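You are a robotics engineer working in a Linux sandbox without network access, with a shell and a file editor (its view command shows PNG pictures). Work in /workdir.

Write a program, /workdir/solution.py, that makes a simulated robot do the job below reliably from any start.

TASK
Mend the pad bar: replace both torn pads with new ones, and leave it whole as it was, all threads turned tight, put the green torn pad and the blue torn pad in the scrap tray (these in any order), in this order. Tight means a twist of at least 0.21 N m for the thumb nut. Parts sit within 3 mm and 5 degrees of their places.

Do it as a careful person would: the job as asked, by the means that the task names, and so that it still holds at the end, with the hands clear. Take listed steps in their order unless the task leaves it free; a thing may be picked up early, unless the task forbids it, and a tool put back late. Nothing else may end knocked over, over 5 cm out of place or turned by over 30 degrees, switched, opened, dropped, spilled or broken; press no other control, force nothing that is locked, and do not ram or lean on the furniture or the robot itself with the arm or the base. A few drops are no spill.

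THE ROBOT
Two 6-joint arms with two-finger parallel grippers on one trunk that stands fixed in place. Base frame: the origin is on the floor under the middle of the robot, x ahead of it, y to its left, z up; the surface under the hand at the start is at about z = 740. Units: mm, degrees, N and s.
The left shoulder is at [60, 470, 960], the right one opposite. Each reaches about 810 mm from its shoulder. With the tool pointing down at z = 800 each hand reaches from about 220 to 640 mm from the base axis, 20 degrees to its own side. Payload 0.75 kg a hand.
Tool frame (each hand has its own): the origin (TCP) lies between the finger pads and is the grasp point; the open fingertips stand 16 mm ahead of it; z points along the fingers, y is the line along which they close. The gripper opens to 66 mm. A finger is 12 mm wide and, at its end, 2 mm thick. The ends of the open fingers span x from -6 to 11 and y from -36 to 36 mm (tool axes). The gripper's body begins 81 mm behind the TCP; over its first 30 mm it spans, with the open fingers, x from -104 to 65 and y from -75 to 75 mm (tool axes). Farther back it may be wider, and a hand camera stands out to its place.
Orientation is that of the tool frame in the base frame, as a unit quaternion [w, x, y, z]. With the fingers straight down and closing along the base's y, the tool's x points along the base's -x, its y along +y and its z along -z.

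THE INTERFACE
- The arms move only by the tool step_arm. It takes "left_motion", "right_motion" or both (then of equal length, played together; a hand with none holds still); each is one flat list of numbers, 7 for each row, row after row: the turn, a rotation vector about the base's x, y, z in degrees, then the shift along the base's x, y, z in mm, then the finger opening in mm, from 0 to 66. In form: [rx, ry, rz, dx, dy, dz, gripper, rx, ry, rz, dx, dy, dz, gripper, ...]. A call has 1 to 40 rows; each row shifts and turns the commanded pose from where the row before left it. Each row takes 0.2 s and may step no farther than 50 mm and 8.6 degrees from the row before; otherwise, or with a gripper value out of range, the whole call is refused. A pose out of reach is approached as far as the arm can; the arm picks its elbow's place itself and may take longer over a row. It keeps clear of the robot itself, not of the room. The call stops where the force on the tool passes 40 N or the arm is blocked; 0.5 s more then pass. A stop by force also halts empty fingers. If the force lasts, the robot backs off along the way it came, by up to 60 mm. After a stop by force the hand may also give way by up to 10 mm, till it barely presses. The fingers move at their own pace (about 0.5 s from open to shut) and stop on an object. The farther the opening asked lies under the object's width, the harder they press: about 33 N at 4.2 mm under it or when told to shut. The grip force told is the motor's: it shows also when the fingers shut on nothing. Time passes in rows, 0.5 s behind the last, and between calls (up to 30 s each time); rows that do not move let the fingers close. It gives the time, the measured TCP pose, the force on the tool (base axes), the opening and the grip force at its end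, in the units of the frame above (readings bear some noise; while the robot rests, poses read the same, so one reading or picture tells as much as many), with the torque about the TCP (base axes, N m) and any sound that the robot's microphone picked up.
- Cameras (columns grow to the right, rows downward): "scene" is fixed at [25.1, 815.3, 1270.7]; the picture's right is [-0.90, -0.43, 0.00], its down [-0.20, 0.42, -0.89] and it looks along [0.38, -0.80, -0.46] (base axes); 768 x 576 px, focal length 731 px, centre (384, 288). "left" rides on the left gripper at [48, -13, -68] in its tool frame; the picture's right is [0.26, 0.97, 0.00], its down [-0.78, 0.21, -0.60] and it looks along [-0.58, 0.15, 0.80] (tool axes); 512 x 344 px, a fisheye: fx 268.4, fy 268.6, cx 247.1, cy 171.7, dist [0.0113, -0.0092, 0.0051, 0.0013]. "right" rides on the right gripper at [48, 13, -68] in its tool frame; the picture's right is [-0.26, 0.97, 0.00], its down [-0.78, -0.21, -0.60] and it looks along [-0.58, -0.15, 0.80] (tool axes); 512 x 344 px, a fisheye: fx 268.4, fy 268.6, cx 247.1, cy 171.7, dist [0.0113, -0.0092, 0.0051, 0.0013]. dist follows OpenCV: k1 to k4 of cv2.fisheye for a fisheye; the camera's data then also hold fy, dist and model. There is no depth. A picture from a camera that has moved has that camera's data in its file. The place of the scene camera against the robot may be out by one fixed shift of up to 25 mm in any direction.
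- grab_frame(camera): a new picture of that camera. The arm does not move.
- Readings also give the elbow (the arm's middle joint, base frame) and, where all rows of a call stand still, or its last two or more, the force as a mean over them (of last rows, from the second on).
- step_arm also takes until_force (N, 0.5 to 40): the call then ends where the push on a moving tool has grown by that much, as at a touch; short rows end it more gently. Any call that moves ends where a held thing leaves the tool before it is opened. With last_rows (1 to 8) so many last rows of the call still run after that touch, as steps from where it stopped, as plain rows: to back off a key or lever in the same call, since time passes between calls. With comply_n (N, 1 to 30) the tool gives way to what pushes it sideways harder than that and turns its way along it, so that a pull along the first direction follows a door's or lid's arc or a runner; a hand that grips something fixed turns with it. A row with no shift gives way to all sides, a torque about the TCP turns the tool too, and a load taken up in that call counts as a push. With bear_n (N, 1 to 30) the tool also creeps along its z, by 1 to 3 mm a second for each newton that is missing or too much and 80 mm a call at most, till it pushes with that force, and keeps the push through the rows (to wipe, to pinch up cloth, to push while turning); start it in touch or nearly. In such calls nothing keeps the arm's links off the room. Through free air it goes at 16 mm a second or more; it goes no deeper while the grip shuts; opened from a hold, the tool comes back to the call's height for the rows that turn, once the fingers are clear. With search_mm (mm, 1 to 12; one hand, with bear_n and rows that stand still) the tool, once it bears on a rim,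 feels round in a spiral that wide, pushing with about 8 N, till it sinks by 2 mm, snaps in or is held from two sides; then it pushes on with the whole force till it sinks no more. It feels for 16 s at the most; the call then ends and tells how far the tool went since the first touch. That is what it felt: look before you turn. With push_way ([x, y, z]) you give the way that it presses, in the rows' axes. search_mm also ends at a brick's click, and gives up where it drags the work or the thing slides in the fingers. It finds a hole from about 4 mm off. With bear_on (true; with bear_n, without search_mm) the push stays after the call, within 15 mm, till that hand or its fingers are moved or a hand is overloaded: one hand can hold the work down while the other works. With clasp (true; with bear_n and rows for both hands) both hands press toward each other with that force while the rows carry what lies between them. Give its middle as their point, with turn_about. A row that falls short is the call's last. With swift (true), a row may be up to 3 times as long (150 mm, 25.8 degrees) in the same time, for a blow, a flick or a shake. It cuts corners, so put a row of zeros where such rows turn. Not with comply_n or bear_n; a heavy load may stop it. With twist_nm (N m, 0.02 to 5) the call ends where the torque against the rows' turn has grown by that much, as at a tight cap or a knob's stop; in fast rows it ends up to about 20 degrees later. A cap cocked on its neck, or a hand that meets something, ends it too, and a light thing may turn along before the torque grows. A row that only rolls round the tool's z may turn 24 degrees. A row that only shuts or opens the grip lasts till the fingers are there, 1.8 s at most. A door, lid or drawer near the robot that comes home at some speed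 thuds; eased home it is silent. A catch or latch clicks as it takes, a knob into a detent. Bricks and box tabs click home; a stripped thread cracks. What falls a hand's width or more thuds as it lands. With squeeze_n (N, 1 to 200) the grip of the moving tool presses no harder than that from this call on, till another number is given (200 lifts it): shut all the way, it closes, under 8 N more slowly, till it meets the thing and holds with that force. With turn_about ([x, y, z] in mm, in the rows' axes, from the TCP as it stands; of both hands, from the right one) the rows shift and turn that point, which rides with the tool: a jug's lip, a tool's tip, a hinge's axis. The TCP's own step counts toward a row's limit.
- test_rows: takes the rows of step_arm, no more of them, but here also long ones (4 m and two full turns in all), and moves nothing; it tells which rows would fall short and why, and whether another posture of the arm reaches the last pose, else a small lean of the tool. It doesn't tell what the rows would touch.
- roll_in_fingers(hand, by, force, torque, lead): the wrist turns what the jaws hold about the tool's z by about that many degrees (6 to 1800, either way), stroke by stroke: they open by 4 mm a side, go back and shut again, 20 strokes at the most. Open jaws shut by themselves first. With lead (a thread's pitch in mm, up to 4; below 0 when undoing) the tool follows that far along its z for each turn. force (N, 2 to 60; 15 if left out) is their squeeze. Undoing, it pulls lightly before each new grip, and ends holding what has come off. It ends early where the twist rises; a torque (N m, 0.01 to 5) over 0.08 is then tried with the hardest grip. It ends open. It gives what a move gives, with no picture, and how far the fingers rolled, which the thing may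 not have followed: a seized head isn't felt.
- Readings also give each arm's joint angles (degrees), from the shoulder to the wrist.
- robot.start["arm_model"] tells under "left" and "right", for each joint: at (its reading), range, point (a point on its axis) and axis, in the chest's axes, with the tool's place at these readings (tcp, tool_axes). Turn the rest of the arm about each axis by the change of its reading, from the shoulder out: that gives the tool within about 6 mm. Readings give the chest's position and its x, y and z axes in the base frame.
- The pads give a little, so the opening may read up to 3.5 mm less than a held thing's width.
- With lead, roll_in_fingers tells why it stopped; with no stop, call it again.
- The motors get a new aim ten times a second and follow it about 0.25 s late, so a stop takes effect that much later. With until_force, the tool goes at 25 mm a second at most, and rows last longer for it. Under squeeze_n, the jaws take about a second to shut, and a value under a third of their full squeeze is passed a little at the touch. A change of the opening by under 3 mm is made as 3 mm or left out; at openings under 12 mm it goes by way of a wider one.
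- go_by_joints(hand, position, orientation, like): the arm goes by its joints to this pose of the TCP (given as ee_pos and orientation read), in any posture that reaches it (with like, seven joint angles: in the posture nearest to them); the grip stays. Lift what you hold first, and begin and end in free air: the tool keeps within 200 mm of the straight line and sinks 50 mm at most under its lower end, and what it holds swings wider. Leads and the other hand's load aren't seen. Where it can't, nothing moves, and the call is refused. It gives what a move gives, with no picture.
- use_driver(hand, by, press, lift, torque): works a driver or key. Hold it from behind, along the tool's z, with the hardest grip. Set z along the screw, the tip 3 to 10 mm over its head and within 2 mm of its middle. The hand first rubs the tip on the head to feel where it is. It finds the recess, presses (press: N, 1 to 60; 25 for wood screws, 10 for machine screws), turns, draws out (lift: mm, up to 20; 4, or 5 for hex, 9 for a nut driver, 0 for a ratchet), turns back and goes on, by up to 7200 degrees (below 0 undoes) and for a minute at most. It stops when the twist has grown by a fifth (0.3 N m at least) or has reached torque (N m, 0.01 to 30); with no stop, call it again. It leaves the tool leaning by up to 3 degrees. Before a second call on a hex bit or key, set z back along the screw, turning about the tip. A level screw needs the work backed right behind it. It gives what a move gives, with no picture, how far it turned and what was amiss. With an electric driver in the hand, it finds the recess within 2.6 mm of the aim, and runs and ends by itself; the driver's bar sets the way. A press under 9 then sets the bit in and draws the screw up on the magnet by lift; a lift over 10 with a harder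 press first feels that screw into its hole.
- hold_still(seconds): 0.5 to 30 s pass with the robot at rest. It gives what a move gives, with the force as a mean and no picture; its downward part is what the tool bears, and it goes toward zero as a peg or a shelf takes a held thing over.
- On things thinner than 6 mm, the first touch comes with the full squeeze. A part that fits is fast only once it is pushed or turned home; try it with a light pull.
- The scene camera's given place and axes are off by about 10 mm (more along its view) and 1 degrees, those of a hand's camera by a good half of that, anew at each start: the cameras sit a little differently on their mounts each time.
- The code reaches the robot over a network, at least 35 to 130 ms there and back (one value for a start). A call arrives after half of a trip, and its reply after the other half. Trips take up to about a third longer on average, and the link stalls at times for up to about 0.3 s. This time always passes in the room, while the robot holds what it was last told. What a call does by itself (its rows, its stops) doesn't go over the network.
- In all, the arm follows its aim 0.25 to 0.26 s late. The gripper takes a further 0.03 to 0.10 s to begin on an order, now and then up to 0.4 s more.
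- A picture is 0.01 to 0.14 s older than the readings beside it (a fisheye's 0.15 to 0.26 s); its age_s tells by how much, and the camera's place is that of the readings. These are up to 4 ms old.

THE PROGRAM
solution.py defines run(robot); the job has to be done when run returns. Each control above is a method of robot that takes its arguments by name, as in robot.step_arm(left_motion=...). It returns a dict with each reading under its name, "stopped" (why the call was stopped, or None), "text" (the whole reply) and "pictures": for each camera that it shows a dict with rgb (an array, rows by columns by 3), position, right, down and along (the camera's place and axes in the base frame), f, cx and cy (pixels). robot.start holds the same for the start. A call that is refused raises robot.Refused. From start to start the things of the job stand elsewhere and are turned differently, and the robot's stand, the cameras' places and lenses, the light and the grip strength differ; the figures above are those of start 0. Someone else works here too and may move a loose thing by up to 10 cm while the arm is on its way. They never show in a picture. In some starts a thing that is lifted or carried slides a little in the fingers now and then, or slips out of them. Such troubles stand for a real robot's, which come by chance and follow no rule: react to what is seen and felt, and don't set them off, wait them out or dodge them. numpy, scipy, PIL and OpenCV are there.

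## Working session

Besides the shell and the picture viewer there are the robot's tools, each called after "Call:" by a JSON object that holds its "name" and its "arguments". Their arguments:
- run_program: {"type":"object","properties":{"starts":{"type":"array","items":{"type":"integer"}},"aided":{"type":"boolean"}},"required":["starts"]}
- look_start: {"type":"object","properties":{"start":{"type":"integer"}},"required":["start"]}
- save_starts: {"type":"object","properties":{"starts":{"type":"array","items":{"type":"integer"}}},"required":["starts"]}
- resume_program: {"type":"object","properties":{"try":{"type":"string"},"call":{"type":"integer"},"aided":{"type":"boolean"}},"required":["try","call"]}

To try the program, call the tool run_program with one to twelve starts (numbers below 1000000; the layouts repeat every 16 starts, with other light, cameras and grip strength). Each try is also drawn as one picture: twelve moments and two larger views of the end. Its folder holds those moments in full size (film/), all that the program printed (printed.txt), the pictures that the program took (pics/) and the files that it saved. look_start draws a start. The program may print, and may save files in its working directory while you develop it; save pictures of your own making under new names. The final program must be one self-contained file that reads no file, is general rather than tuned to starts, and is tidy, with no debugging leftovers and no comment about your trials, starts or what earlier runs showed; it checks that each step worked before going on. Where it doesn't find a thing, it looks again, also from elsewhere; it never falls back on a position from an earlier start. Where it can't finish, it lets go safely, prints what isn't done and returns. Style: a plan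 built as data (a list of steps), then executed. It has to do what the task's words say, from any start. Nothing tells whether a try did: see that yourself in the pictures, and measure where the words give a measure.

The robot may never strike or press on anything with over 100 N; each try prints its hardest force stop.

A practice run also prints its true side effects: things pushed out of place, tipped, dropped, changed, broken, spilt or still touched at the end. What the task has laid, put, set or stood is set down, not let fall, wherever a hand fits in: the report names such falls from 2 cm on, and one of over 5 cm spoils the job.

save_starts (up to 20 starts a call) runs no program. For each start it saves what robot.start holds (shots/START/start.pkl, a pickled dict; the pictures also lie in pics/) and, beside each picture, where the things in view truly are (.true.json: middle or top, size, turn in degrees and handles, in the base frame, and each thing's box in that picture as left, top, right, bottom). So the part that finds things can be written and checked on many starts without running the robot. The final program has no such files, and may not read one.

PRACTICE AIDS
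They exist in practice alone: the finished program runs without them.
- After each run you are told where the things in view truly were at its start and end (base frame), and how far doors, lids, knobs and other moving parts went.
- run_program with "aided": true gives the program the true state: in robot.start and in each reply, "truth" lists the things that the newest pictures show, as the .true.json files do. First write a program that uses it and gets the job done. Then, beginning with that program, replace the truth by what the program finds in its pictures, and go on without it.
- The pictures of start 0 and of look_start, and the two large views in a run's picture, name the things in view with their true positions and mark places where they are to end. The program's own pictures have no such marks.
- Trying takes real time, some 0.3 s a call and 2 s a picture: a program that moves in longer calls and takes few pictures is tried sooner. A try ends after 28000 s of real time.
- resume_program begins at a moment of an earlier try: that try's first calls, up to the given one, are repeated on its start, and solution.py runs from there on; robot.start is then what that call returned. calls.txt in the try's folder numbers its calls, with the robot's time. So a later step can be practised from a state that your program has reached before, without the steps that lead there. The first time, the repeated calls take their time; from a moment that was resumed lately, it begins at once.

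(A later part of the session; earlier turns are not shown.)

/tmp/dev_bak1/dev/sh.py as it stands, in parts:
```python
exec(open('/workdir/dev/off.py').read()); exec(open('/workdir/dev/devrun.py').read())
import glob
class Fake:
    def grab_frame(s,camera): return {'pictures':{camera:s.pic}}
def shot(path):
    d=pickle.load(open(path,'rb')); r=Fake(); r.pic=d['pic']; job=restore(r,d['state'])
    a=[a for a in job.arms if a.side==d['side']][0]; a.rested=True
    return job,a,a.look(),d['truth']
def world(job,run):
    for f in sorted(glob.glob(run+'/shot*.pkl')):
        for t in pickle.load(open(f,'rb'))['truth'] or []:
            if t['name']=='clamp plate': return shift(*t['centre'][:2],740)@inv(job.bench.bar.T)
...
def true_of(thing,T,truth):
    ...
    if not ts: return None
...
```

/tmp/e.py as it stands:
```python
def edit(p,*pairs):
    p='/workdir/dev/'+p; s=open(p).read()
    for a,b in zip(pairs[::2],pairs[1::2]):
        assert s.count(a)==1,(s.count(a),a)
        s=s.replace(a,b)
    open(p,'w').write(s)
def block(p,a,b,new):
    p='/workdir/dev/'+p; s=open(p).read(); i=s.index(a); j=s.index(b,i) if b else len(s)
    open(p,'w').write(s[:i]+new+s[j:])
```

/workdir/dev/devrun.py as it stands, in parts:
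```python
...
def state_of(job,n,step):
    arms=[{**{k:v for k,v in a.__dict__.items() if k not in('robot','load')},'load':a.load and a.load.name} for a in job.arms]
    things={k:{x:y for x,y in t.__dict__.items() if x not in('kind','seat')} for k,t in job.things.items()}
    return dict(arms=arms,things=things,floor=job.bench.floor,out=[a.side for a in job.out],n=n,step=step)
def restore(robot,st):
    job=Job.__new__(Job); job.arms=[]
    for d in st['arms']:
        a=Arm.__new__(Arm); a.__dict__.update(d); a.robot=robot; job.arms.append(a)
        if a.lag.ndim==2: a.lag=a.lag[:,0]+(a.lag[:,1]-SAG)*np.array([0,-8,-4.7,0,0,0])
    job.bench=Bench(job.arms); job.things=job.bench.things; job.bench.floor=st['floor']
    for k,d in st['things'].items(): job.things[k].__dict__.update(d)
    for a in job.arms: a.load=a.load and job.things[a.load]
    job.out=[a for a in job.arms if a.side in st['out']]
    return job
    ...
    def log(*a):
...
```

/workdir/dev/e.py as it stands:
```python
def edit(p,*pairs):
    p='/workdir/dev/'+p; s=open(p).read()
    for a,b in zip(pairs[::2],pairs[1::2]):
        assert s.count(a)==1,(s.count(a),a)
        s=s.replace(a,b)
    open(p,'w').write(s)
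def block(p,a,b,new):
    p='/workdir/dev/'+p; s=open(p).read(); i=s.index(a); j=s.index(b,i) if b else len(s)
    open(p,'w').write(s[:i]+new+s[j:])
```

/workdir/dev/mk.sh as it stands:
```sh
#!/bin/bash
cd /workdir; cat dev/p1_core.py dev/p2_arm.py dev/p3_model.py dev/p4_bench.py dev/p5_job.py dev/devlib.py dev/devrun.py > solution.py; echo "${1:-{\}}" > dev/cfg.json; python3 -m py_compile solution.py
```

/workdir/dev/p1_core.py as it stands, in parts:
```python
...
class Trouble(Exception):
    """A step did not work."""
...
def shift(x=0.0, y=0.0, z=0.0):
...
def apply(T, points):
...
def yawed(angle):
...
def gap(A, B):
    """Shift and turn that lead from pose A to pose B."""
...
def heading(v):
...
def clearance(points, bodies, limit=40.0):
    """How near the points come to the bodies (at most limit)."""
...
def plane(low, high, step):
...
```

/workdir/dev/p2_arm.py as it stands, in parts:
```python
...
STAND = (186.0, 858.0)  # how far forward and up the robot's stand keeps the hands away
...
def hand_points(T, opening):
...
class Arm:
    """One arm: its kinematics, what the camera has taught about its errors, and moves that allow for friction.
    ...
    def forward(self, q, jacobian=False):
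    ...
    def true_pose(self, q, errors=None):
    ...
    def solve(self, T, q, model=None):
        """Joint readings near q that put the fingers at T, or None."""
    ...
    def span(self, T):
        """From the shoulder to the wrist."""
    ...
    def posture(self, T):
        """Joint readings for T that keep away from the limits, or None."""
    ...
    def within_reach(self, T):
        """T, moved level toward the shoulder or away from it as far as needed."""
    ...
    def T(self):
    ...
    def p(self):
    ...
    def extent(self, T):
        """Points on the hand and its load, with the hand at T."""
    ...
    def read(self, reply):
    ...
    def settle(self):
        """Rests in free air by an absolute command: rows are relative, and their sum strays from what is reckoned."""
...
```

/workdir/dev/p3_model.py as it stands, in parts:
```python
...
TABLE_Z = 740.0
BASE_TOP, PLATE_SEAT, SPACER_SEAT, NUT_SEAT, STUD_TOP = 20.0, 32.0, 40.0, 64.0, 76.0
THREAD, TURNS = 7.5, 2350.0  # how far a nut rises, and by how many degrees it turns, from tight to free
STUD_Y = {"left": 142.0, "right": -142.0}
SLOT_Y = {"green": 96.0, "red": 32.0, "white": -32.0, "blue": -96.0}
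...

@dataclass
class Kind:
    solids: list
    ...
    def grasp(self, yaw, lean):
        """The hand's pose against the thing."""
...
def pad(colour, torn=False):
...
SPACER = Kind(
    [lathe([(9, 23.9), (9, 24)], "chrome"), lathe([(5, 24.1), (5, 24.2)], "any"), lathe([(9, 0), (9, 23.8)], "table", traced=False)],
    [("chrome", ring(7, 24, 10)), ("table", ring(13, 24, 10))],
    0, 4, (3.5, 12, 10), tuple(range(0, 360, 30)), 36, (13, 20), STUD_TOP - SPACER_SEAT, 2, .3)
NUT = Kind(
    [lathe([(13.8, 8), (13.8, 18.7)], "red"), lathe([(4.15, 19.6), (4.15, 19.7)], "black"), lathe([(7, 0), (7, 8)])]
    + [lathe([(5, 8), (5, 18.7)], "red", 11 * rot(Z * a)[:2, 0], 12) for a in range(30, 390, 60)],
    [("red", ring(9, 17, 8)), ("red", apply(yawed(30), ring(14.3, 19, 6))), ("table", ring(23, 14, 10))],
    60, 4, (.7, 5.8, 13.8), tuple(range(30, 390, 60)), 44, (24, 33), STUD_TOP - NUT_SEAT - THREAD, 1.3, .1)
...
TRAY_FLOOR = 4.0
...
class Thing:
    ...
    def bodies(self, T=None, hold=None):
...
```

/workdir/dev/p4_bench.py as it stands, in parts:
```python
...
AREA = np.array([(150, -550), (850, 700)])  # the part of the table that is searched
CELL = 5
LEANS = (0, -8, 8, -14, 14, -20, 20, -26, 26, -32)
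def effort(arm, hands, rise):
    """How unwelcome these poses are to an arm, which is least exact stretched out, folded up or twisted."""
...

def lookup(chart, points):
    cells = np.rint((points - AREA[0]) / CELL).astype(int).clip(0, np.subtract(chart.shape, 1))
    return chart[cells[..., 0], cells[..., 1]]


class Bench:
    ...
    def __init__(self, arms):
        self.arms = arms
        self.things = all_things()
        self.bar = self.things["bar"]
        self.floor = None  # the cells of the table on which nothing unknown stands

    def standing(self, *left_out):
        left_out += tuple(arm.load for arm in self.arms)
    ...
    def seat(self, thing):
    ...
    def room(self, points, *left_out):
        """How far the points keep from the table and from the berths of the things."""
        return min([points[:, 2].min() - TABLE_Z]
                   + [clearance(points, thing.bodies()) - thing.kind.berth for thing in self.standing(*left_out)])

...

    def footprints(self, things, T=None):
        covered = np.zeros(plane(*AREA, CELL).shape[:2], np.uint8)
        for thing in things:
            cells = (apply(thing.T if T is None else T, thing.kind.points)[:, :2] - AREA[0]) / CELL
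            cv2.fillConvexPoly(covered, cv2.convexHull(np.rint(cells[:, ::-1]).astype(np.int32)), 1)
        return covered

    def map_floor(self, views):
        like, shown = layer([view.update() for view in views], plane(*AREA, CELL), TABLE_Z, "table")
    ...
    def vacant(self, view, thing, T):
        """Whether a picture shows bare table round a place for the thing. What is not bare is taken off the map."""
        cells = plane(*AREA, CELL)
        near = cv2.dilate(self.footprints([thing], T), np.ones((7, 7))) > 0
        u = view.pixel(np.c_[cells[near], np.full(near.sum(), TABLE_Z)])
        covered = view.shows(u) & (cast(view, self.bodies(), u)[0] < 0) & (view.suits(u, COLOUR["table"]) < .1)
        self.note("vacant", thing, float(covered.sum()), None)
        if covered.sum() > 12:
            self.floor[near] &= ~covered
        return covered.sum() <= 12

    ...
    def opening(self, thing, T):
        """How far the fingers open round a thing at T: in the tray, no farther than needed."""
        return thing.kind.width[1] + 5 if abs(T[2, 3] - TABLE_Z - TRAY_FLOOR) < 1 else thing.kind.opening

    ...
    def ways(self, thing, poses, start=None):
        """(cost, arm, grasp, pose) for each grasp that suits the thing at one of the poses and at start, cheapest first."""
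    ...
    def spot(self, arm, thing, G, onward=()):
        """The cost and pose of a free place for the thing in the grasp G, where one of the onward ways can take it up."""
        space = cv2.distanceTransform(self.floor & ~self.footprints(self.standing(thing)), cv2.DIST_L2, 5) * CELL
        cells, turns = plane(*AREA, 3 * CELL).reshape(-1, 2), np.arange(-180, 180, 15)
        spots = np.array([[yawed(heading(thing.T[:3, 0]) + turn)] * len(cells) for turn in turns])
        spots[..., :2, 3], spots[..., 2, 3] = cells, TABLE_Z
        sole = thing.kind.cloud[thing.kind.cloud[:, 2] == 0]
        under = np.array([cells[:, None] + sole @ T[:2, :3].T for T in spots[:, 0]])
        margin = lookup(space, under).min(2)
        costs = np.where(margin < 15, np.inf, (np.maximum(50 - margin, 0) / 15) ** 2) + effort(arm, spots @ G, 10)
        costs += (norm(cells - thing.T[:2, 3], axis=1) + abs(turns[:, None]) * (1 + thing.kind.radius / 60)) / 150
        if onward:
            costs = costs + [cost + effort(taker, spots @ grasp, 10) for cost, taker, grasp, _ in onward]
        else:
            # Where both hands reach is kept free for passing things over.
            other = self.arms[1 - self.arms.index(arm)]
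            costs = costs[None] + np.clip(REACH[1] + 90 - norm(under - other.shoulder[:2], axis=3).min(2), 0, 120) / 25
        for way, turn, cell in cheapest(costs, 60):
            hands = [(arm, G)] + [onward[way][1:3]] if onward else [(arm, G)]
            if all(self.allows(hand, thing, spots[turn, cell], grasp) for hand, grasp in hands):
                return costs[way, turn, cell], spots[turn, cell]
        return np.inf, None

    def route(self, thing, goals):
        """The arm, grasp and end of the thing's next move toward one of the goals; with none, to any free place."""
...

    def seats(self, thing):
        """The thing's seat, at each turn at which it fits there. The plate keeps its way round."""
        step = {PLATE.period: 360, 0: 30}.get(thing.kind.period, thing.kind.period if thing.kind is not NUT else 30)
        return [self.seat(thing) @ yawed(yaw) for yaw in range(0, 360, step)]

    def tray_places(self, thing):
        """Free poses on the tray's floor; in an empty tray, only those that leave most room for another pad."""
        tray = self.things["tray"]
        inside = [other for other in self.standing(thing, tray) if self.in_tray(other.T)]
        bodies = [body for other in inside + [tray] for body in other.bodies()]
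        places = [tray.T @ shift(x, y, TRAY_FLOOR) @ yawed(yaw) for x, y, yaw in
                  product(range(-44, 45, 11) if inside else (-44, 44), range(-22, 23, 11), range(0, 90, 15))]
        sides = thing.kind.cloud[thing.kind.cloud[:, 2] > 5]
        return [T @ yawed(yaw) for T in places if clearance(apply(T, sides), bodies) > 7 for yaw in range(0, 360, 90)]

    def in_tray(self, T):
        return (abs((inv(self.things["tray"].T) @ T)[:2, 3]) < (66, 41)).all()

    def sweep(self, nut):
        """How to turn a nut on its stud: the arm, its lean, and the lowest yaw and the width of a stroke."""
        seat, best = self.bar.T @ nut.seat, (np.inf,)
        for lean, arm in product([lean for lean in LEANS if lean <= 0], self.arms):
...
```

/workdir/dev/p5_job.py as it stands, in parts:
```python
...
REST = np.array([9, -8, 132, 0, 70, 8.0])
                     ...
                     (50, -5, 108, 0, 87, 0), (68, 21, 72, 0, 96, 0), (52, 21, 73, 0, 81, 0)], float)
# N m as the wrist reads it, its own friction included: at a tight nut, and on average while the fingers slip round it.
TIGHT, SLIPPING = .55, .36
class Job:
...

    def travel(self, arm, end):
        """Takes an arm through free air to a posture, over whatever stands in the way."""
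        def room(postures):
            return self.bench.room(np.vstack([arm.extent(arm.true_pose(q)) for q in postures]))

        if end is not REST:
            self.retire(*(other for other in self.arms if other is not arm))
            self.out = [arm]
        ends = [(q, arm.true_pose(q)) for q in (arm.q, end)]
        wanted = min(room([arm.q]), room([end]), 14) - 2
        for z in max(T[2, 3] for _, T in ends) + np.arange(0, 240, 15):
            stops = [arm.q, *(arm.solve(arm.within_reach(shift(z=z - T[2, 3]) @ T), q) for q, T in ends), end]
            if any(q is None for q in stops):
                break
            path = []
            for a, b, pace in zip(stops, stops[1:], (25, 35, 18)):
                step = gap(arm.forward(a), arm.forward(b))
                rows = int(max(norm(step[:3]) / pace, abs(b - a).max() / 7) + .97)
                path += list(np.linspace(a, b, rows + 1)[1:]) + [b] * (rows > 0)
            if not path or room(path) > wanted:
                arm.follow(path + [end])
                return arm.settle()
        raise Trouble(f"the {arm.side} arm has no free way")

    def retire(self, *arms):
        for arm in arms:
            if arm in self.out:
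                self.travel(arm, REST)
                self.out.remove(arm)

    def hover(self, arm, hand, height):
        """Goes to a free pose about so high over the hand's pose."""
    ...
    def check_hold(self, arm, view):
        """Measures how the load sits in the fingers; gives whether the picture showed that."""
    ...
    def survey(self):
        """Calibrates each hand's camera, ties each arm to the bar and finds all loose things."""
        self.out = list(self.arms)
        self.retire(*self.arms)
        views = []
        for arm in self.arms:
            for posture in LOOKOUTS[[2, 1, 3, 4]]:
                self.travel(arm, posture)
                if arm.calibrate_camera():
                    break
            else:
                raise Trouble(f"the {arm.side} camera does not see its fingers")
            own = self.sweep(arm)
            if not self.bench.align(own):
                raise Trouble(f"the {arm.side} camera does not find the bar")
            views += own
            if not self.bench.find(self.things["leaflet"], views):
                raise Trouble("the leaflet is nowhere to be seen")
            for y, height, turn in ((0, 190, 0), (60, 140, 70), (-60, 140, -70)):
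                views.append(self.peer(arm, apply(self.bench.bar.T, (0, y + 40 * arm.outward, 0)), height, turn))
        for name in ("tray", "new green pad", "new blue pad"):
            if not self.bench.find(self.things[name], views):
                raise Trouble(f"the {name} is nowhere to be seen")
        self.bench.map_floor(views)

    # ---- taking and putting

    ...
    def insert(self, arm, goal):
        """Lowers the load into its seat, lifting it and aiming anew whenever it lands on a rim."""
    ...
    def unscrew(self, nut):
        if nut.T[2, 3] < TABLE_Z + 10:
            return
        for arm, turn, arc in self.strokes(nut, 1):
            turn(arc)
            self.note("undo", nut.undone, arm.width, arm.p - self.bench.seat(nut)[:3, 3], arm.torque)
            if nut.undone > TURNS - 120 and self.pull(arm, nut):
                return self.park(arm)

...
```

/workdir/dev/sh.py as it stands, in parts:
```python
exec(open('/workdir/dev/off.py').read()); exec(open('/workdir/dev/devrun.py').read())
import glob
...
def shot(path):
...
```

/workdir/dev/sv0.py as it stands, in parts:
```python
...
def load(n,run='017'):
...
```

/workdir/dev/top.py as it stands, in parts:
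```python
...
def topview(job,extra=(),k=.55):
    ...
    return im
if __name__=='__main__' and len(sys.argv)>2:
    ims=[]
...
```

View /tmp/g.png

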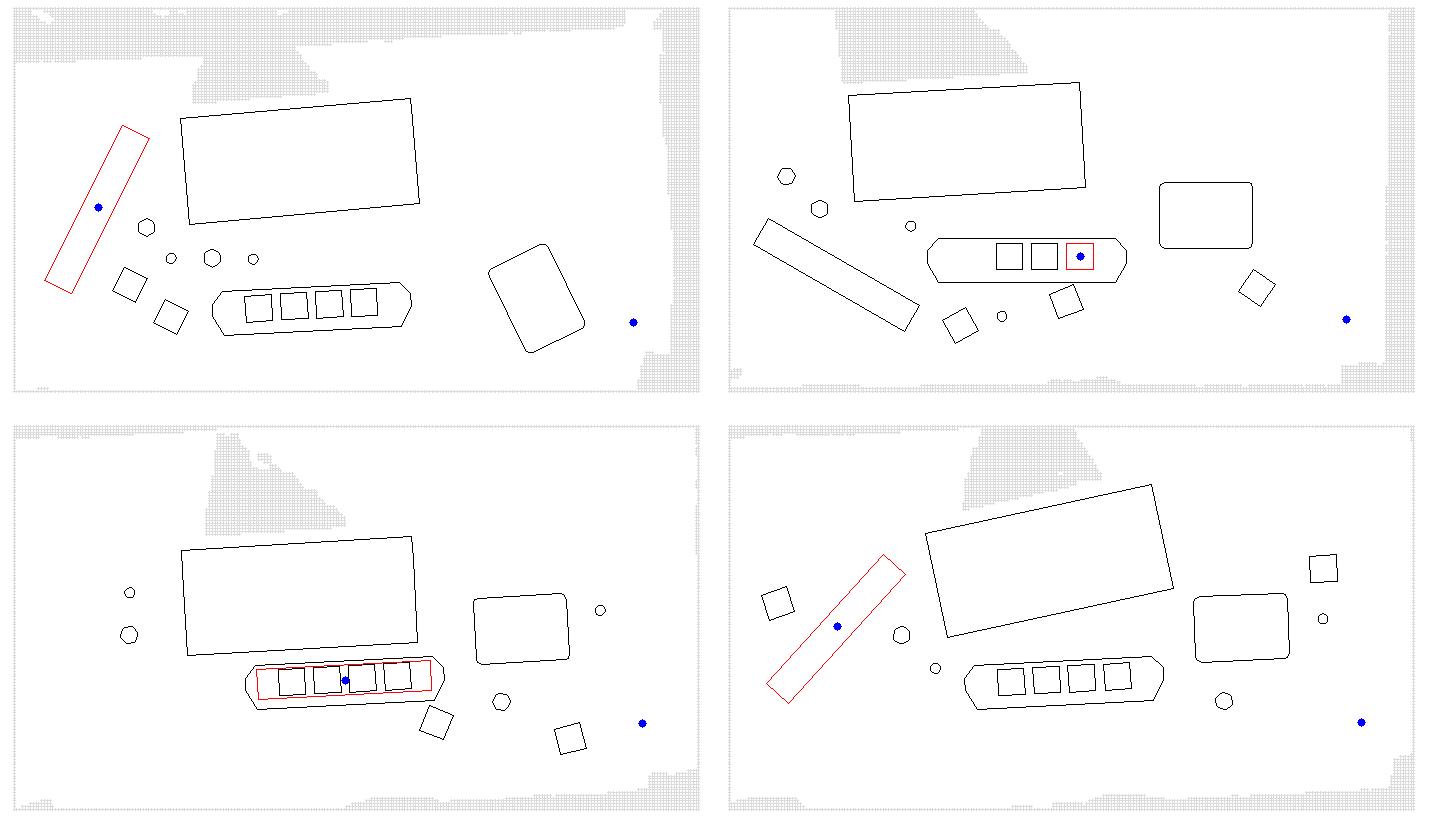

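```bash
cd /workdir; cat > /tmp/t3.py <<'E'
exec(open('/workdir/dev/sh.py').read())
job,a,v,tr=shot('/workdir/runs/044_start71/shot0293.pkl'); job.check_hold(a,v); b=job.bench
for z in range(0,120,10):
    P=a.extent(shift(z=z)@a.T); print(z,[(t.name,round(clearance(P,t.bodies())-t.kind.berth,1)) for t in b.standing() if clearance(P,t.bodies())<40])
print(a.load.name,apply(inv(b.bar.T),(a.T@a.hold)[:3,3]))
print(a.true_pose(REST)[:3,3])
E
python3 /tmp/t3.py; cat dev/pl0.py
```

```text
0 [('bar', np.float64(15.0)), ('white pad', np.float64(10.5)), ('new blue pad', np.float64(30.5))]
10 [('bar', np.float64(15.0)), ('white pad', np.float64(19.1))]
20 [('bar', np.float64(15.0)), ('white pad', np.float64(23.1))]
30 [('bar', np.float64(15.0)), ('white pad', np.float64(28.7))]
40 [('bar', np.float64(21.8))]
50 [('bar', np.float64(28.8))]
60 [('bar', np.float64(35.7))]
70 []
80 []
90 []
100 []
110 []
torn blue pad [  0.98 -97.28  51.  ]
[284.71 437.88 905.36]
exec(open('/workdir/dev/off.py').read())
import json,glob
class Fake: pass
def layout(n):
    r=Fake(); r.start=pickle.load(open(f'/workdir/shots/{n}/start.pkl','rb'))
    b=Bench([Arm(r,s) for s in ('left','right')]); tr={}
    for f in glob.glob(f'/workdir/shots/{n}/pics/*.true.json'):
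        for t in json.load(open(f))['things']:
            c=t.get('centre') or t.get('top'); tr[t['name'],c[0],c[1],c[2]>775]=t['yaw']
    B=[shift(x,y,740) for (nm,x,y,_) in tr if nm=='clamp plate'][0]
    for t in b.things.values():
        if t.seat is not None and not t.name.startswith('new'): t.T,t.seated=B@t.seat,True
    pads=[shift(x,y,740)@yawed(v) for (nm,x,y,hi),v in tr.items() if nm=='silicone pad' and not hi]
    b.things['tray'].T=[shift(x,y,740)@yawed(v) for (nm,x,y,hi),v in tr.items() if nm=='scrap tray'][0]
    b.things['leaflet'].T=[shift(x,y,740)@yawed(v+90) for (nm,x,y,hi),v in tr.items() if 'leaflet' in nm]+[shift(B[0,3]+290,B[1,3],740)]; b.things['leaflet'].T=b.things['leaflet'].T[0]
    c=plane(*AREA,CELL); b.floor=((c[...,0]>200)&(c[...,0]<800)&(c[...,1]>-440)&(c[...,1]<650)).astype(np.uint8)
    return b,pads
def describe(arm,G,T0,T1):
    h=T0@G; return '%s lean%+d span%d>%d (%d,%d)'%(arm.side[0],np.degrees(np.arctan2(-G[2,0],-G[2,2])),norm(arm.span(h)),norm(arm.span(T1@G)),*T1[:2,3])
ims=[]
for n in map(int,sys.argv[1].split(',')):
  for flip in (1,-1)[:int(sys.argv[2])]:
    b,pads=layout(n); th=b.things; t0=time.time(); out=[]
    th['new green pad'].T,th['new blue pad'].T=pads[::flip]
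    def bring(name,goals):
        t=th[name]; o=[]
        for k in range(4):
            g=goals(t); arm,G,T=b.route(t,g); o.append(describe(arm,G,t.T,T)); t.T=T; t.seated=False
            if not g or any(T is x for x in g): break
        out.append(name+': '+' + '.join(o))
    try:
        for s in STUD_Y:
            t=th[s+' nut']; arm,lean,low,arc=b.sweep(t); G=NUT.grasp(30,lean); t.T=b.seat(t)@yawed(low+arc-30); T=b.spot(arm,t,G)[1]; out.append(f'{s} nut arc{arc} '+describe(arm,G,t.T,T)); t.T=T; t.seated=False
        for name in ('left spacer','right spacer','plate','torn green pad','torn blue pad'): bring(name,lambda t:[])
        ims.append((b.floor*100+b.footprints(b.standing())*100)[::-1,::-1])
        for name in ('new green pad','new blue pad','plate','left spacer','right spacer','left nut','right nut'): bring(name,b.seats); th[name].seated=True
        for name in ('torn green pad','torn blue pad'): bring(name,b.tray_places)
    except Trouble as e: out.append('FAIL '+str(e))
    print(n,'%.0fs'%(time.time()-t0),' | '.join(o for o in out if len(sys.argv)>3 or 'FAIL' in o or ' + ' in o or 'lean+0' not in o))
while len(ims)%4: ims.append(ims[0]*0)
cv2.imwrite('/tmp/m.png',np.vstack([np.hstack(ims[i:i+4]) for i in range(0,len(ims),4)]))
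```

```bash
cd /workdir; python3 - <<'E'
import sys; sys.path.insert(0,'dev')
from e import *
block('p5_job.py','    def travel(','    def retire(','''    def travel(self, arm, end):
        """Takes an arm through free air to a posture, over or round whatever stands in the way."""
        def room(postures):
            return self.bench.room(np.vstack([arm.extent(arm.true_pose(q)) for q in postures]))

        def moved(q, **by):
            return None if q is None else arm.solve(arm.within_reach(shift(**by) @ arm.true_pose(q)), q)

        if end is not REST:
            self.retire(*(other for other in self.arms if other is not arm))
            self.out = [arm]
        wanted = min(room([arm.q]), room([end]), 14) - 2
        climb = arm.true_pose(end)[2, 3] - arm.p[2]
        for rise, back, share in DETOURS:
            first, last = moved(arm.q, z=rise + max(climb, 0)), moved(end, z=rise + max(-climb, 0))
            if first is None or last is None:
                continue
            middle = [moved(first + (last - first) * share, x=-back)] if back else []
            stops, path = [arm.q, first, *middle, last, end], []
            if any(q is None for q in stops) or room(stops) < wanted:
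                continue
            for a, b, pace in zip(stops, stops[1:], [25, 35] + [35] * len(middle) + [18]):
                step = gap(arm.forward(a), arm.forward(b))
                rows = int(max(norm(step[:3]) / pace, abs(b - a).max() / 7) + .97)
                path += list(np.linspace(a, b, rows + 1)[1:]) + [b] * (rows > 0)
            if not path or room(path) > wanted:
                arm.follow(path + [end])
                return arm.settle()
        raise Trouble(f"the {arm.side} arm has no free way")

''')
edit('p5_job.py','''# N m as the wrist reads it''','''# How far a way rises, how far it draws back toward the robot, and at what share of its length.
DETOURS = sorted(product(range(0, 240, 15), range(0, 241, 40), (.5, .2, .8)), key=lambda way: way[0] + way[1] / 2)
DETOURS = [way for way in DETOURS if way[1] or way[2] == .5]
# N m as the wrist reads it''',
'''        self.bench.map_floor(views)
''','''        self.bench.map_floor(views)
        self.bench.keep_place(self.things["plate"])
''')
edit('p4_bench.py','''        self.floor = None  # the cells of the table on which nothing unknown stands
''','''        self.floor = None  # the cells of the table on which nothing unknown stands
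        self.kept = 0      # those that the small parts leave free for the plate
''',
'''        """How far the points keep from the table and from the berths of the things."""
        return min([points[:, 2].min() - TABLE_Z]
''','''        """How far the points keep from the table, the robot's stand and the berths of the things."""
        return min([points[:, 2].min() - TABLE_Z, np.maximum(points[:, 0] - AREA[0, 0], points[:, 2] - STAND[1] + 30).min()]
''',
'''        space = cv2.distanceTransform(self.floor & ~self.footprints(self.standing(thing)), cv2.DIST_L2, 5) * CELL
''','''        taken = self.footprints(self.standing(thing)) | (self.kept if thing.kind in (NUT, SPACER) else 0)
        space = cv2.distanceTransform(self.floor & ~taken, cv2.DIST_L2, 5) * CELL
''',
'''    def seats(self, thing):''','''    def keep_place(self, thing):
        self.kept = self.footprints([thing], self.route(thing, [])[2])

    def seats(self, thing):''')
edit('p3_model.py','@dataclass\nclass Kind','@dataclass(eq=False)\nclass Kind')
edit('devrun.py',"floor=job.bench.floor,","floor=job.bench.floor,kept=job.bench.kept,","job.bench.floor=st['floor']","job.bench.floor=st['floor']; job.bench.kept=st.get('kept',0)")
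E
cat > dev/pl1.py <<'E'
exec(open('/workdir/dev/top.py').read().split("if __name__")[0])
info=[]
def follow(a,path,**k):
    a.q=path[-1]; zs=[a.true_pose(q)[2,3] for q in path]
    if a.load: info.append((len(path),max(zs)-740))
Arm.follow=follow; Arm.settle=lambda a:None
def describe(arm,G,T0,T1):
    h=T0@G; return '%s%+d s%d>%d'%(arm.side[0],np.degrees(np.arctan2(-G[2,0],-G[2,2])),norm(arm.span(h)),norm(arm.span(T1@G)))
ims=[]
for d in sorted(sum((glob.glob('/workdir/runs/'+r) for r in sys.argv[1].split()),[])):
    if not os.path.exists(d+'/step1.pkl'): continue
    job=restore(None,pickle.load(open(d+'/step1.pkl','rb'))); b=job.bench; th=b.things; t0=time.time(); out=[]; b.keep_place(th['plate'])
    def carry(t,arm,G,T):
        arm.width=66; job.hover(arm,t.T@G,50); arm.q=arm.solve(arm.within_reach(shift(z=b.rise(t,t.T)+15)@t.T@G),arm.q); arm.load=t; arm.hold=inv(G); arm.width=t.kind.width[1]-3
        job.hover(arm,T@G,max(t.kind.entry+15,40) if T[2,3]>750 else 45); arm.load=None; s=describe(arm,G,t.T,T)+' %d/%d'%info[-1]; t.T=T; t.seated=False; return s
    def bring(name,goals):
        t=th[name]; o=[]
        for k in range(4):
            g=goals(t); arm,G,T=b.route(t,g); o.append(carry(t,arm,G,T))
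            if not g or any(T is x for x in g): break
        out.append(name+': '+' + '.join(o))
    try:
        for s in STUD_Y:
            t=th[s+' nut']; arm,lean,low,arc=b.sweep(t); G=NUT.grasp(30,lean); t.T=b.seat(t)@yawed(low+arc-30); T=b.spot(arm,t,G)[1]; out.append(f'{s} nut arc{arc} '+carry(t,arm,G,T)); bring(s+' spacer',lambda t:[])
        for name in ('plate','torn green pad','torn blue pad'): bring(name,lambda t:[])
        ims.append(topview(job,k=.36))
        for name in ('new blue pad','new green pad','plate','left spacer','right spacer','right nut','left nut'): bring(name,b.seats); th[name].seated=True
        for name in ('torn green pad','torn blue pad'): bring(name,b.tray_places)
    except Trouble as e: out.append('FAIL '+str(e))
    print(d[-7:],'%.0fs'%(time.time()-t0),'maxz',int(max(z for n,z in info)),' | '.join(o for o in out if len(sys.argv)>2 or 'FAIL' in o or 'plate' in o)); info.clear()
while len(ims)%4: ims.append(ims[0]*0)
cv2.imwrite('/tmp/g.png',np.vstack([np.hstack(ims[i:i+4]) for i in range(0,len(ims),4)]))
E
python3 dev/pl1.py '044* 042* 036_start61'
```

```text
start48 29s maxz 124 plate: l+0 s463>432 23/118 | plate: l+0 s432>463 22/108
start58 37s maxz 127 plate: l+0 s582>393 17/125 | plate: l+0 s393>582 16/114
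start65 19s maxz 133 plate: l+0 s508>544 14/118 | plate: l+0 s544>508 13/108
start66 26s maxz 185 plate: l+8 s579>423 21/124 | plate: l+8 s423>579 19/113
start67 31s maxz 130 plate: l+0 s511>354 14/122 | plate: l+0 s354>511 13/112
start68 26s maxz 185 plate: l+8 s543>392 21/123 | plate: l+8 s392>543 20/112
start69 22s maxz 137 plate: l+0 s532>385 20/137 | plate: l+0 s385>532 20/127
start70 51s maxz 157 plate: l+0 s424>382 15/118 | plate: l+0 s382>424 14/108
start71 43s maxz 195 plate: l+0 s459>427 32/195 | plate: l+0 s427>459 31/184
start72 21s maxz 125 plate: l+0 s540>422 17/120 | plate: l+0 s422>540 16/110 | FAIL no hand can move the torn green pad
start73 21s maxz 126 plate: l+0 s539>490 14/118 | plate: l+0 s490>539 13/108
start75 56s maxz 295 plate: l+0 s493>434 40/295 | plate: l+0 s434>493 39/267
start76 28s maxz 172 plate: l+0 s428>534 12/119 | plate: l+0 s534>428 11/109
start79 50s maxz 206 plate: l+0 s490>438 31/206 | plate: l+0 s438>490 31/186
```

View /tmp/g.png

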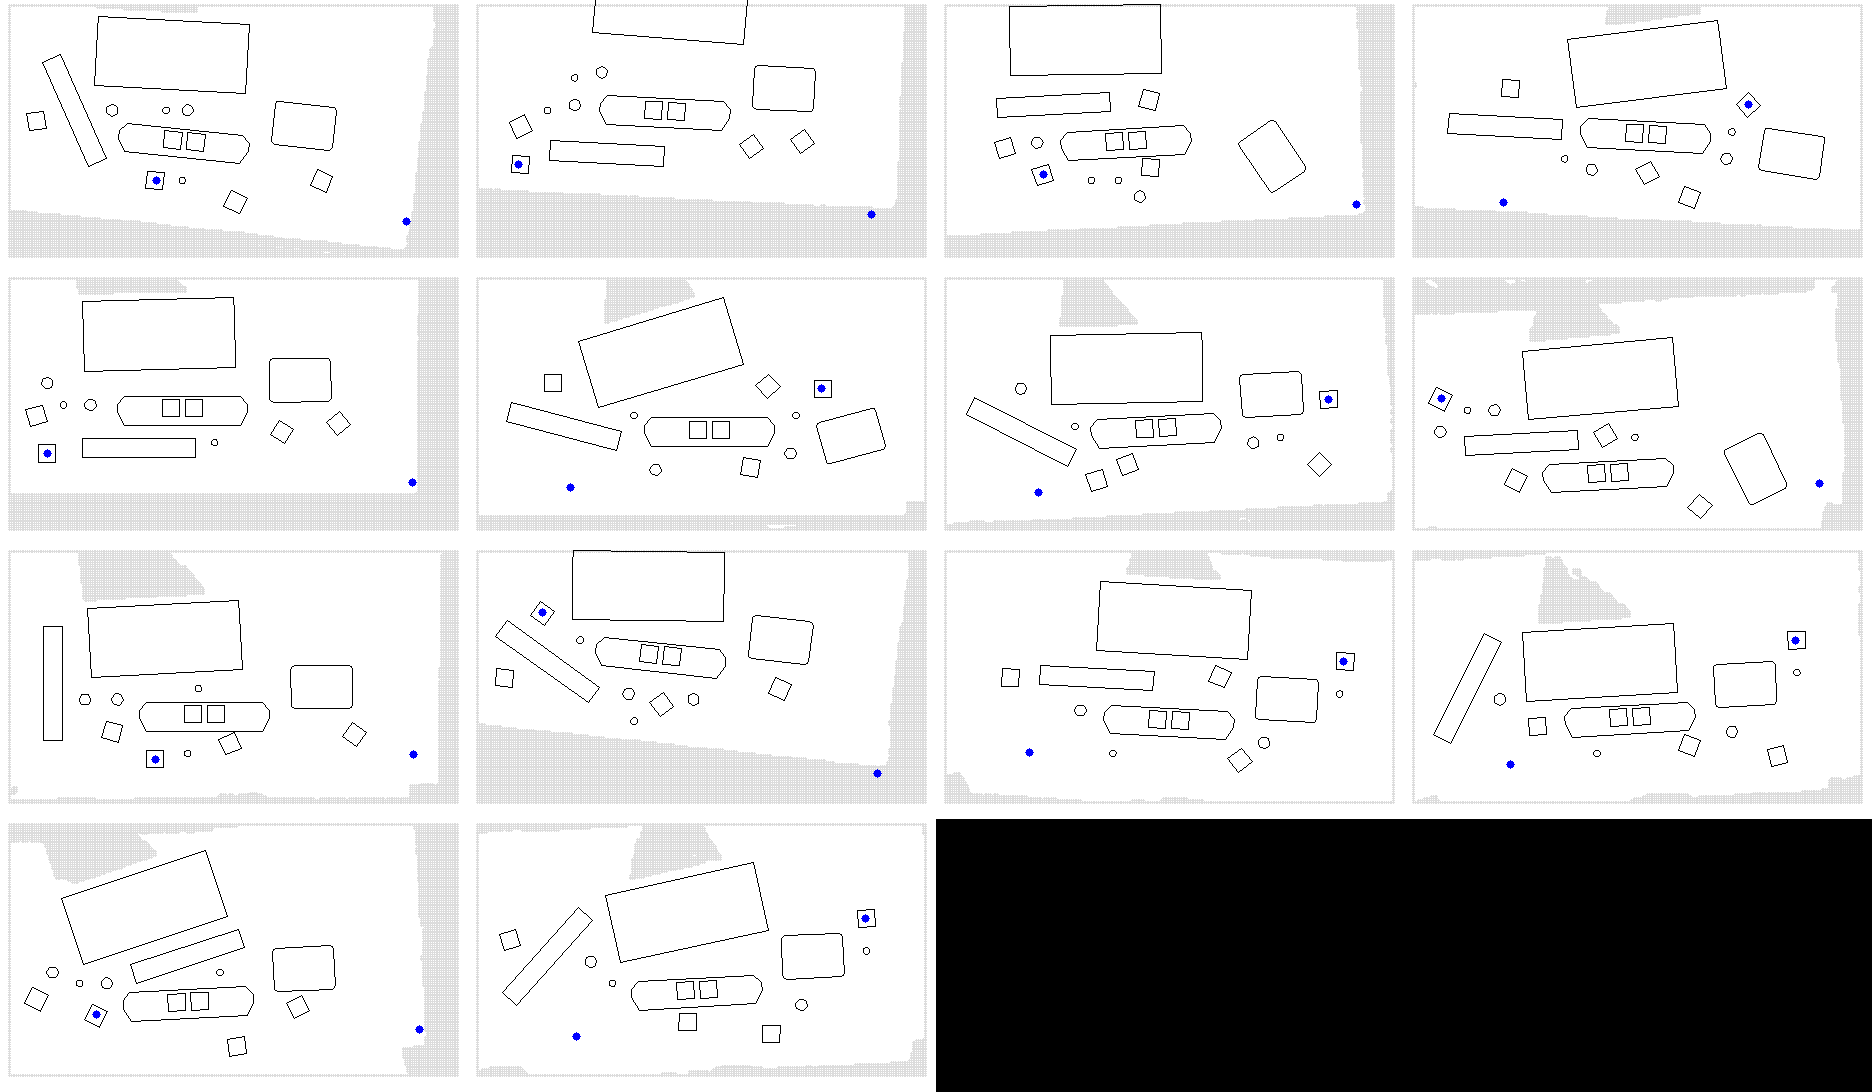

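```bash
cd /workdir; cat > /tmp/t3.py <<'E'
s=open('/workdir/dev/pl1.py').read().replace("    except Trouble as e: out.append('FAIL '+str(e))","    except Trouble as e: out.append('FAIL '+str(e)); break")
import sys; sys.argv=['x','044_start72']; exec(s.split('while len(ims)')[0])
t=th['torn green pad']; goals=b.tray_places(t); print(len(goals),t.T[:3,3],th['tray'].T[:3,3],[a.shoulder for a in job.arms])
on=list(islice(b.ways(t,goals),12)); print([(round(c,1),a.side,describe(a,G,T,T)) for c,a,G,T in on])
print([(round(c,1),describe(a,G,T,T)) for c,a,G,T in b.ways(t,[t.T])])
for c,a,G,T in list(b.ways(t,[t.T]))[:8]: print(b.spot(a,t,G,on)[0])
E
python3 /tmp/t3.py
```

```text
88 [495. 620. 740.] [ 600.19 -146.95  740.  ] [array([120.04, 504.31, 960.59]), array([   0.32, -430.11,  959.96])]
[]
[(np.float64(0.4), 'l+0 s395>395'), (np.float64(0.7), 'l+0 s393>393'), (np.float64(1.2), 'l-8 s422>422'), (np.float64(1.2), 'l+0 s391>391'), (np.float64(1.4), 'l-8 s406>406'), (np.float64(1.9), 'l+0 s389>389'), (np.float64(1.9), 'l+8 s403>403'), (np.float64(2.0), 'l-14 s443>443'), (np.float64(2.2), 'l-14 s416>416'), (np.float64(2.6), 'l+8 s382>382'), (np.float64(2.6), 'l+8 s416>416'), (np.float64(2.8), 'l+14 s413>413'), (np.float64(2.9), 'l-20 s463>463'), (np.float64(3.1), 'l-20 s428>428'), (np.float64(3.1), 'l-8 s380>380'), (np.float64(3.5), 'l+14 s436>436'), (np.float64(3.7), 'l+20 s424>424'), (np.float64(3.7), 'l-25 s482>482'), (np.float64(3.8), 'l+14 s376>376'), (np.float64(3.9), 'l-25 s439>439'), (np.float64(4.2), 'l-14 s374>374'), (np.float64(4.4), 'l+20 s456>456'), (np.float64(4.5), 'l+20 s370>370'), (np.float64(4.6), 'l+25 s436>436'), (np.float64(4.8), 'l-20 s369>369'), (np.float64(4.9), 'l+8 s368>368'), (np.float64(4.9), 'l+25 s367>367'), (np.float64(5.1), 'l-25 s366>366'),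 (np.float64(5.2), 'l+32 s364>364'), (np.float64(5.2), 'l+25 s476>476'), (np.float64(5.5), 'l+32 s447>447'), (np.float64(6.1), 'l+32 s495>495'), (np.float64(6.7), 'l-8 s362>362'), (np.float64(10.3), 'l+14 s349>349'), (np.float64(12.3), 'l-14 s342>342')]
0.24692992132021435
0.4990991058871386
0.02707914524950963
0.9459018635755696
0.23174340486956296
1.4188723330640132
0.8037014045464685
0.02455216178330981
```

```bash
cd /workdir; cat >> /tmp/t3.py <<'E'
print('----'); a=job.arms[1]; print(a.errors, heading(th['tray'].T[:3,0]))
n=0
for yaw,lean in product(t.kind.grips,LEANS):
    G=t.kind.grasp(yaw,lean); c=effort(a,np.array(goals)@G,10)
    for i in np.flatnonzero(np.isfinite(c)):
        if yaw: continue
        T=goals[i]; hs=[shift(z=z)@T@G for z in (0,10)]; P=np.vstack([hand_points(h,b.opening(t,T)) for h in hs])
        print(lean,(inv(th['tray'].T)@T)[:2,3],'%.0f'%heading(T[:3,0]),'cost %.1f span %.0f room %.1f'%(c[i],norm(a.span(hs[0])),b.room(P,t)),[a.posture(h) is not None for h in hs])
E
python3 /tmp/t3.py | sed -n '/----/,$p' | head -40
```

```text
----
[ -7.03   0.51  -1.52   2.32  -1.12  -1.31   0.1   -0.2    0.06  -0.11  -0.23  -0.05   0.01  -0.11 -59.68  39.89  -0.04] 83.1264434201118
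-8 [-44.  22.] -7 cost 3.3 span 599 room -5.0 [False, False]
8 [-44.  11.] -172 cost 4.9 span 600 room -4.5 [False, False]
8 [-44.  22.] 173 cost 4.2 span 593 room -5.0 [False, True]
-14 [-44.   0.] -7 cost 3.3 span 600 room -5.0 [False, False]
-14 [-44.   0.] 8 cost 3.0 span 595 room -4.5 [False, False]
-14 [-44.  11.] -7 cost 2.7 span 590 room -5.0 [True, True]
-14 [-44.  11.] 8 cost 2.4 span 585 room -4.5 [True, True]
-14 [-44.  11.] -22 cost 3.3 span 598 room -3.2 [False, False]
-14 [-44.  11.] 68 cost 3.4 span 599 room -2.1 [False, False]
-14 [-44.  22.] 83 cost 3.5 span 600 room -5.4 [False, False]
-14 [-44.  22.] -7 cost 2.2 span 581 room -5.0 [True, True]
14 [-44. -11.] -172 cost 4.8 span 598 room -5.0 [False, False]
14 [-44.   0.] 173 cost 4.2 span 594 room -5.0 [False, True]
14 [-44.   0.] -172 cost 4.2 span 588 room -5.0 [True, True]
14 [-44.  11.] 173 cost 3.7 span 584 room -5.0 [True, True]
14 [-44.  11.] -172 cost 3.6 span 579 room -5.0 [True, True]
14 [-44.  11.] 158 cost 3.9 span 594 room -2.7 [False, True]
14 [-44.  11.] -112 cost 4.0 span 595 room -3.0 [False, False]
14 [-44.  22.] 173 cost 3.2 span 575 room -5.0 [True, True]
14 [-44.  22.] -97 cost 3.9 span 597 room -5.4 [False, False]
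-20 [-44. -11.] -7 cost 2.8 span 591 room -5.0 [False, True]
-20 [-44. -11.] 8 cost 2.3 span 584 room -5.0 [True, True]
-20 [-44.   0.] -7 cost 2.3 span 581 room -5.0 [True, True]
-20 [-44.   0.] 8 cost 1.8 span 574 room -5.0 [True, True]
-20 [-44.   0.] -22 cost 3.0 span 593 room -2.8 [False, False]
-20 [-44.   0.] 68 cost 3.2 span 595 room 0.9 [False, False]
-20 [-44.  11.] -7 cost 1.8 span 572 room -5.0 [True, True]
-20 [-44.  11.] 8 cost 1.4 span 565 room -5.0 [True, True]
-20 [-44.  11.] -22 cost 2.5 span 584 room -2.8 [True, True]
-20 [-44.  11.] 68 cost 2.6 span 585 room -2.6 [True, True]
-20 [-44.  22.] 83 cost 3.0 span 591 room -5.4 [False, True]
-20 [-44.  22.] -7 cost 1.4 span 563 room -5.0 [True, True]
20 [-44. -22.] 173 cost 4.3 span 595 room -5.0 [False, False]
20 [-44. -11.] 173 cost 3.7 span 585 room -5.0 [True, True]
20 [-44. -11.] -172 cost 3.6 span 577 room -5.5 [True, True]
20 [-44. -11.] 158 cost 4.2 span 598 room -2.3 [False, False]
20 [-44.   0.] 173 cost 3.2 span 576 room -5.0 [True, True]
20 [-44.   0.] -172 cost 3.1 span 568 room -5.5 [True, True]
```

```bash
cd /workdir; python3 - <<'E'
import glob,re,numpy as np
for d in sorted(glob.glob('runs/044*')+glob.glob('runs/042*')+glob.glob('runs/036*')+glob.glob('runs/026*')):
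    out=[]; takes=0; first=False
    for l in open(d+'/log.txt'):
        if re.match(r' *\d+ +\d+ (take|undo)',l): first=True; takes+=' take ' in l
        m=re.match(r' *(\d+) +\d+ hold (.*?) \[(.*)\]',l)
        if m:
            g=np.array(m[3].split(),float); z=g[2]-(3.3 if 'pad' in m[2] and first else 0); first=False
            if z>3.8 or abs(g[0])>3.5 or abs(g[3:5]).max()>7: out.append(f'{m[1]}:{m[2][-9:]} z{g[2]:.0f} x{g[0]:.0f} r{g[3]:.0f},{g[4]:.0f}')
        if 'left the tool' in l: out.append(l.split()[0]+':OUT')
    print(d[5:],takes,' | '.join(out[:7]))
E
```

```text
026_start32 0 
026_start34 3 252:OUT
026_start36 3 247:OUT
026_start37 8 449:plate z0 x0 r-0,8 | 522:plate z-1 x-1 r1,-9 | 533:plate z-0 x1 r-1,12
026_start38 11 
026_start39 3 238:OUT
026_start41 0 
026_start44 13 360:OUT
036_start48 1 
036_start49 1 
036_start50 0 
036_start53 0 
036_start54 0 
036_start56 1 162:ft spacer z13 x-0 r-1,1
036_start58 13 
036_start61 0 
042_start48 18 
042_start58 21 323:right nut z-1 x-0 r-7,-0
044_start65 17 
044_start66 10 
044_start67 18 529:green pad z6 x-2 r-1,4 | 1190: blue pad z8 x-2 r1,2
044_start68 16 
044_start69 16 1030:green pad z0 x-3 r1,-8 | 1033:green pad z2 x2 r-1,9
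044_start70 22 302: blue pad z6 x-1 r0,1 | 324: blue pad z8 x-0 r-0,-1 | 458:plate z5 x-0 r0,0 | 477:OUT | 497:OUT | 520:plate z5 x-2 r1,0 | 1243: blue pad z8 x-3 r0,-3
044_start71 17 298: blue pad z7 x1 r0,1
044_start72 15 962:plate z-0 x-1 r-0,-8
044_start73 17 943:green pad z0 x-3 r0,-10
044_start75 13 
044_start76 16 
044_start79 13 
```

```bash
cd /workdir; python3 - <<'E'
import sys; sys.path.insert(0,'dev')
from e import *
edit('p4_bench.py','''(np.maximum(50 - margin, 0) / 15) ** 2) + effort(arm, spots @ G, 10)
''','''(np.maximum(50 - margin, 0) / 17) ** 2) + effort(arm, spots @ G, 10) / 2
''',
'''abs(turns[:, None]) * (1 + thing.kind.radius / 60)) / 150''','''abs(turns[:, None]) * (1 + thing.kind.radius / 60)) / haste''',
'''        cells, turns = plane(*AREA, 3 * CELL)''','''        haste = 150 - thing.kind.radius / 2
        cells, turns = plane(*AREA, 3 * CELL)''',
'''        self.kept = self.footprints([thing], self.route(thing, [])[2])
''','''        """Chooses a place for the thing, and keeps small parts off that and off the way there."""
        ends = thing.T, self.route(thing, [])[2]
        self.kept = cover([np.vstack([apply(T, thing.kind.points) for T in ends])])
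''',
'''    def footprints(self, things, T=None):
        covered = np.zeros(plane(*AREA, CELL).shape[:2], np.uint8)
        for thing in things:
            cells = (apply(thing.T if T is None else T, thing.kind.points)[:, :2] - AREA[0]) / CELL
            cv2.fillConvexPoly(covered, cv2.convexHull(np.rint(cells[:, ::-1]).astype(np.int32)), 1)
        return covered

''','',
'''def lookup(chart, points):''','''def cover(clouds):
    """A chart of the table that marks the cells under each cloud of points."""
    chart = np.zeros((AREA[1] - AREA[0]) // CELL, np.uint8)
    for points in clouds:
        cells = np.rint((points[:, :2] - AREA[0]) / CELL).astype(np.int32)
        cv2.fillConvexPoly(chart, cv2.convexHull(cells[:, ::-1]), 1)
    return chart


def footprints(things):
    return cover(apply(thing.T, thing.kind.points) for thing in things)


def lookup(chart, points):''',
'self.footprints([thing], T)','cover([apply(T, thing.kind.points)])')
s=open('dev/p4_bench.py').read().replace('self.footprints(','footprints('); open('dev/p4_bench.py','w').write(s)
block('p4_bench.py','    def tray_places','    def in_tray','''    def tray_places(self, thing):
        """Free poses in the tray, as low as a hand gets there; in an empty tray, they leave room for another pad."""
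        tray = self.things["tray"]
        inside = [other for other in self.standing(thing, tray) if self.in_tray(other.T)]
        bodies = [body for other in inside + [tray] for body in other.bodies()]
        places = [tray.T @ shift(x, y, TRAY_FLOOR) @ yawed(yaw) for x, y, yaw in
                  product(range(-44, 45, 11), range(-22, 23, 11), range(0, 90, 15)) if inside or abs(x) > 30]
        sides = thing.kind.cloud[thing.kind.cloud[:, 2] > 5]
        places = [T @ yawed(yaw) for T in places if clearance(apply(T, sides), bodies) > 7 for yaw in range(0, 360, 90)]
        for height in (0, 8, 16, 24):
            goals = [shift(z=height) @ T for T in places]
            if goals and next(self.ways(thing, goals), None):
                return goals
        raise Trouble(f"no hand gets the {thing.name} into the tray")

''')
edit('p4_bench.py','if abs(T[2, 3] - TABLE_Z - TRAY_FLOOR) < 1 else','if self.in_tray(T) else')
edit('p5_job.py','if nut.undone > TURNS - 120 and','if nut.undone > FREE and')
edit('p3_model.py','''THREAD, TURNS = 7.5, 2350.0  # how far a nut rises, and by how many degrees it turns, from tight to free
''','''THREAD, FREE, TURNS = 7.5, 2130.0, 2350.0  # from tight to free: a nut's rise, its least and its usual turn
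''')
E
python3 dev/pl1.py '044* 042* 036_start61'
```

```text
start48 28s maxz 124 plate: l-8 s485>298 14/124 | plate: l-14 s310>498 13/112
start58 35s maxz 125 plate: l+0 s582>393 17/125 | plate: l+0 s393>582 16/114
start65 22s maxz 127 plate: l+0 s508>548 13/118 | plate: l+0 s548>508 12/108
start66 33s maxz 171 plate: l+8 s579>423 21/124 | plate: l+8 s423>579 19/113
start67 24s maxz 126 plate: l+0 s511>354 14/122 | plate: l+0 s354>511 13/112
start68 30s maxz 131 plate: l+0 s564>371 19/125 | plate: l+0 s371>564 21/131
start69 35s maxz 143 plate: l+0 s532>387 18/121 | plate: l+0 s387>532 17/111
start70 70s maxz 244 plate: l+0 s424>382 15/118 | plate: l+0 s382>424 14/108
start71 52s maxz 217 plate: l-14 s496>280 15/126 | plate: l-14 s280>496 14/115
start72 40s maxz 130 plate: l+0 s543>354 16/125 | plate: l+0 s353>540 14/114
start73 20s maxz 127 plate: l+0 s539>490 14/118 | plate: l+0 s490>539 13/108
start75 36s maxz 141 plate: l+0 s493>302 21/141 | plate: l+0 s302>493 20/115
start76 25s maxz 172 plate: l+0 s428>534 12/119 | plate: l+0 s534>428 11/109
start79 46s maxz 217 plate: l+0 s490>344 21/137 | plate: l+0 s344>490 21/127
```

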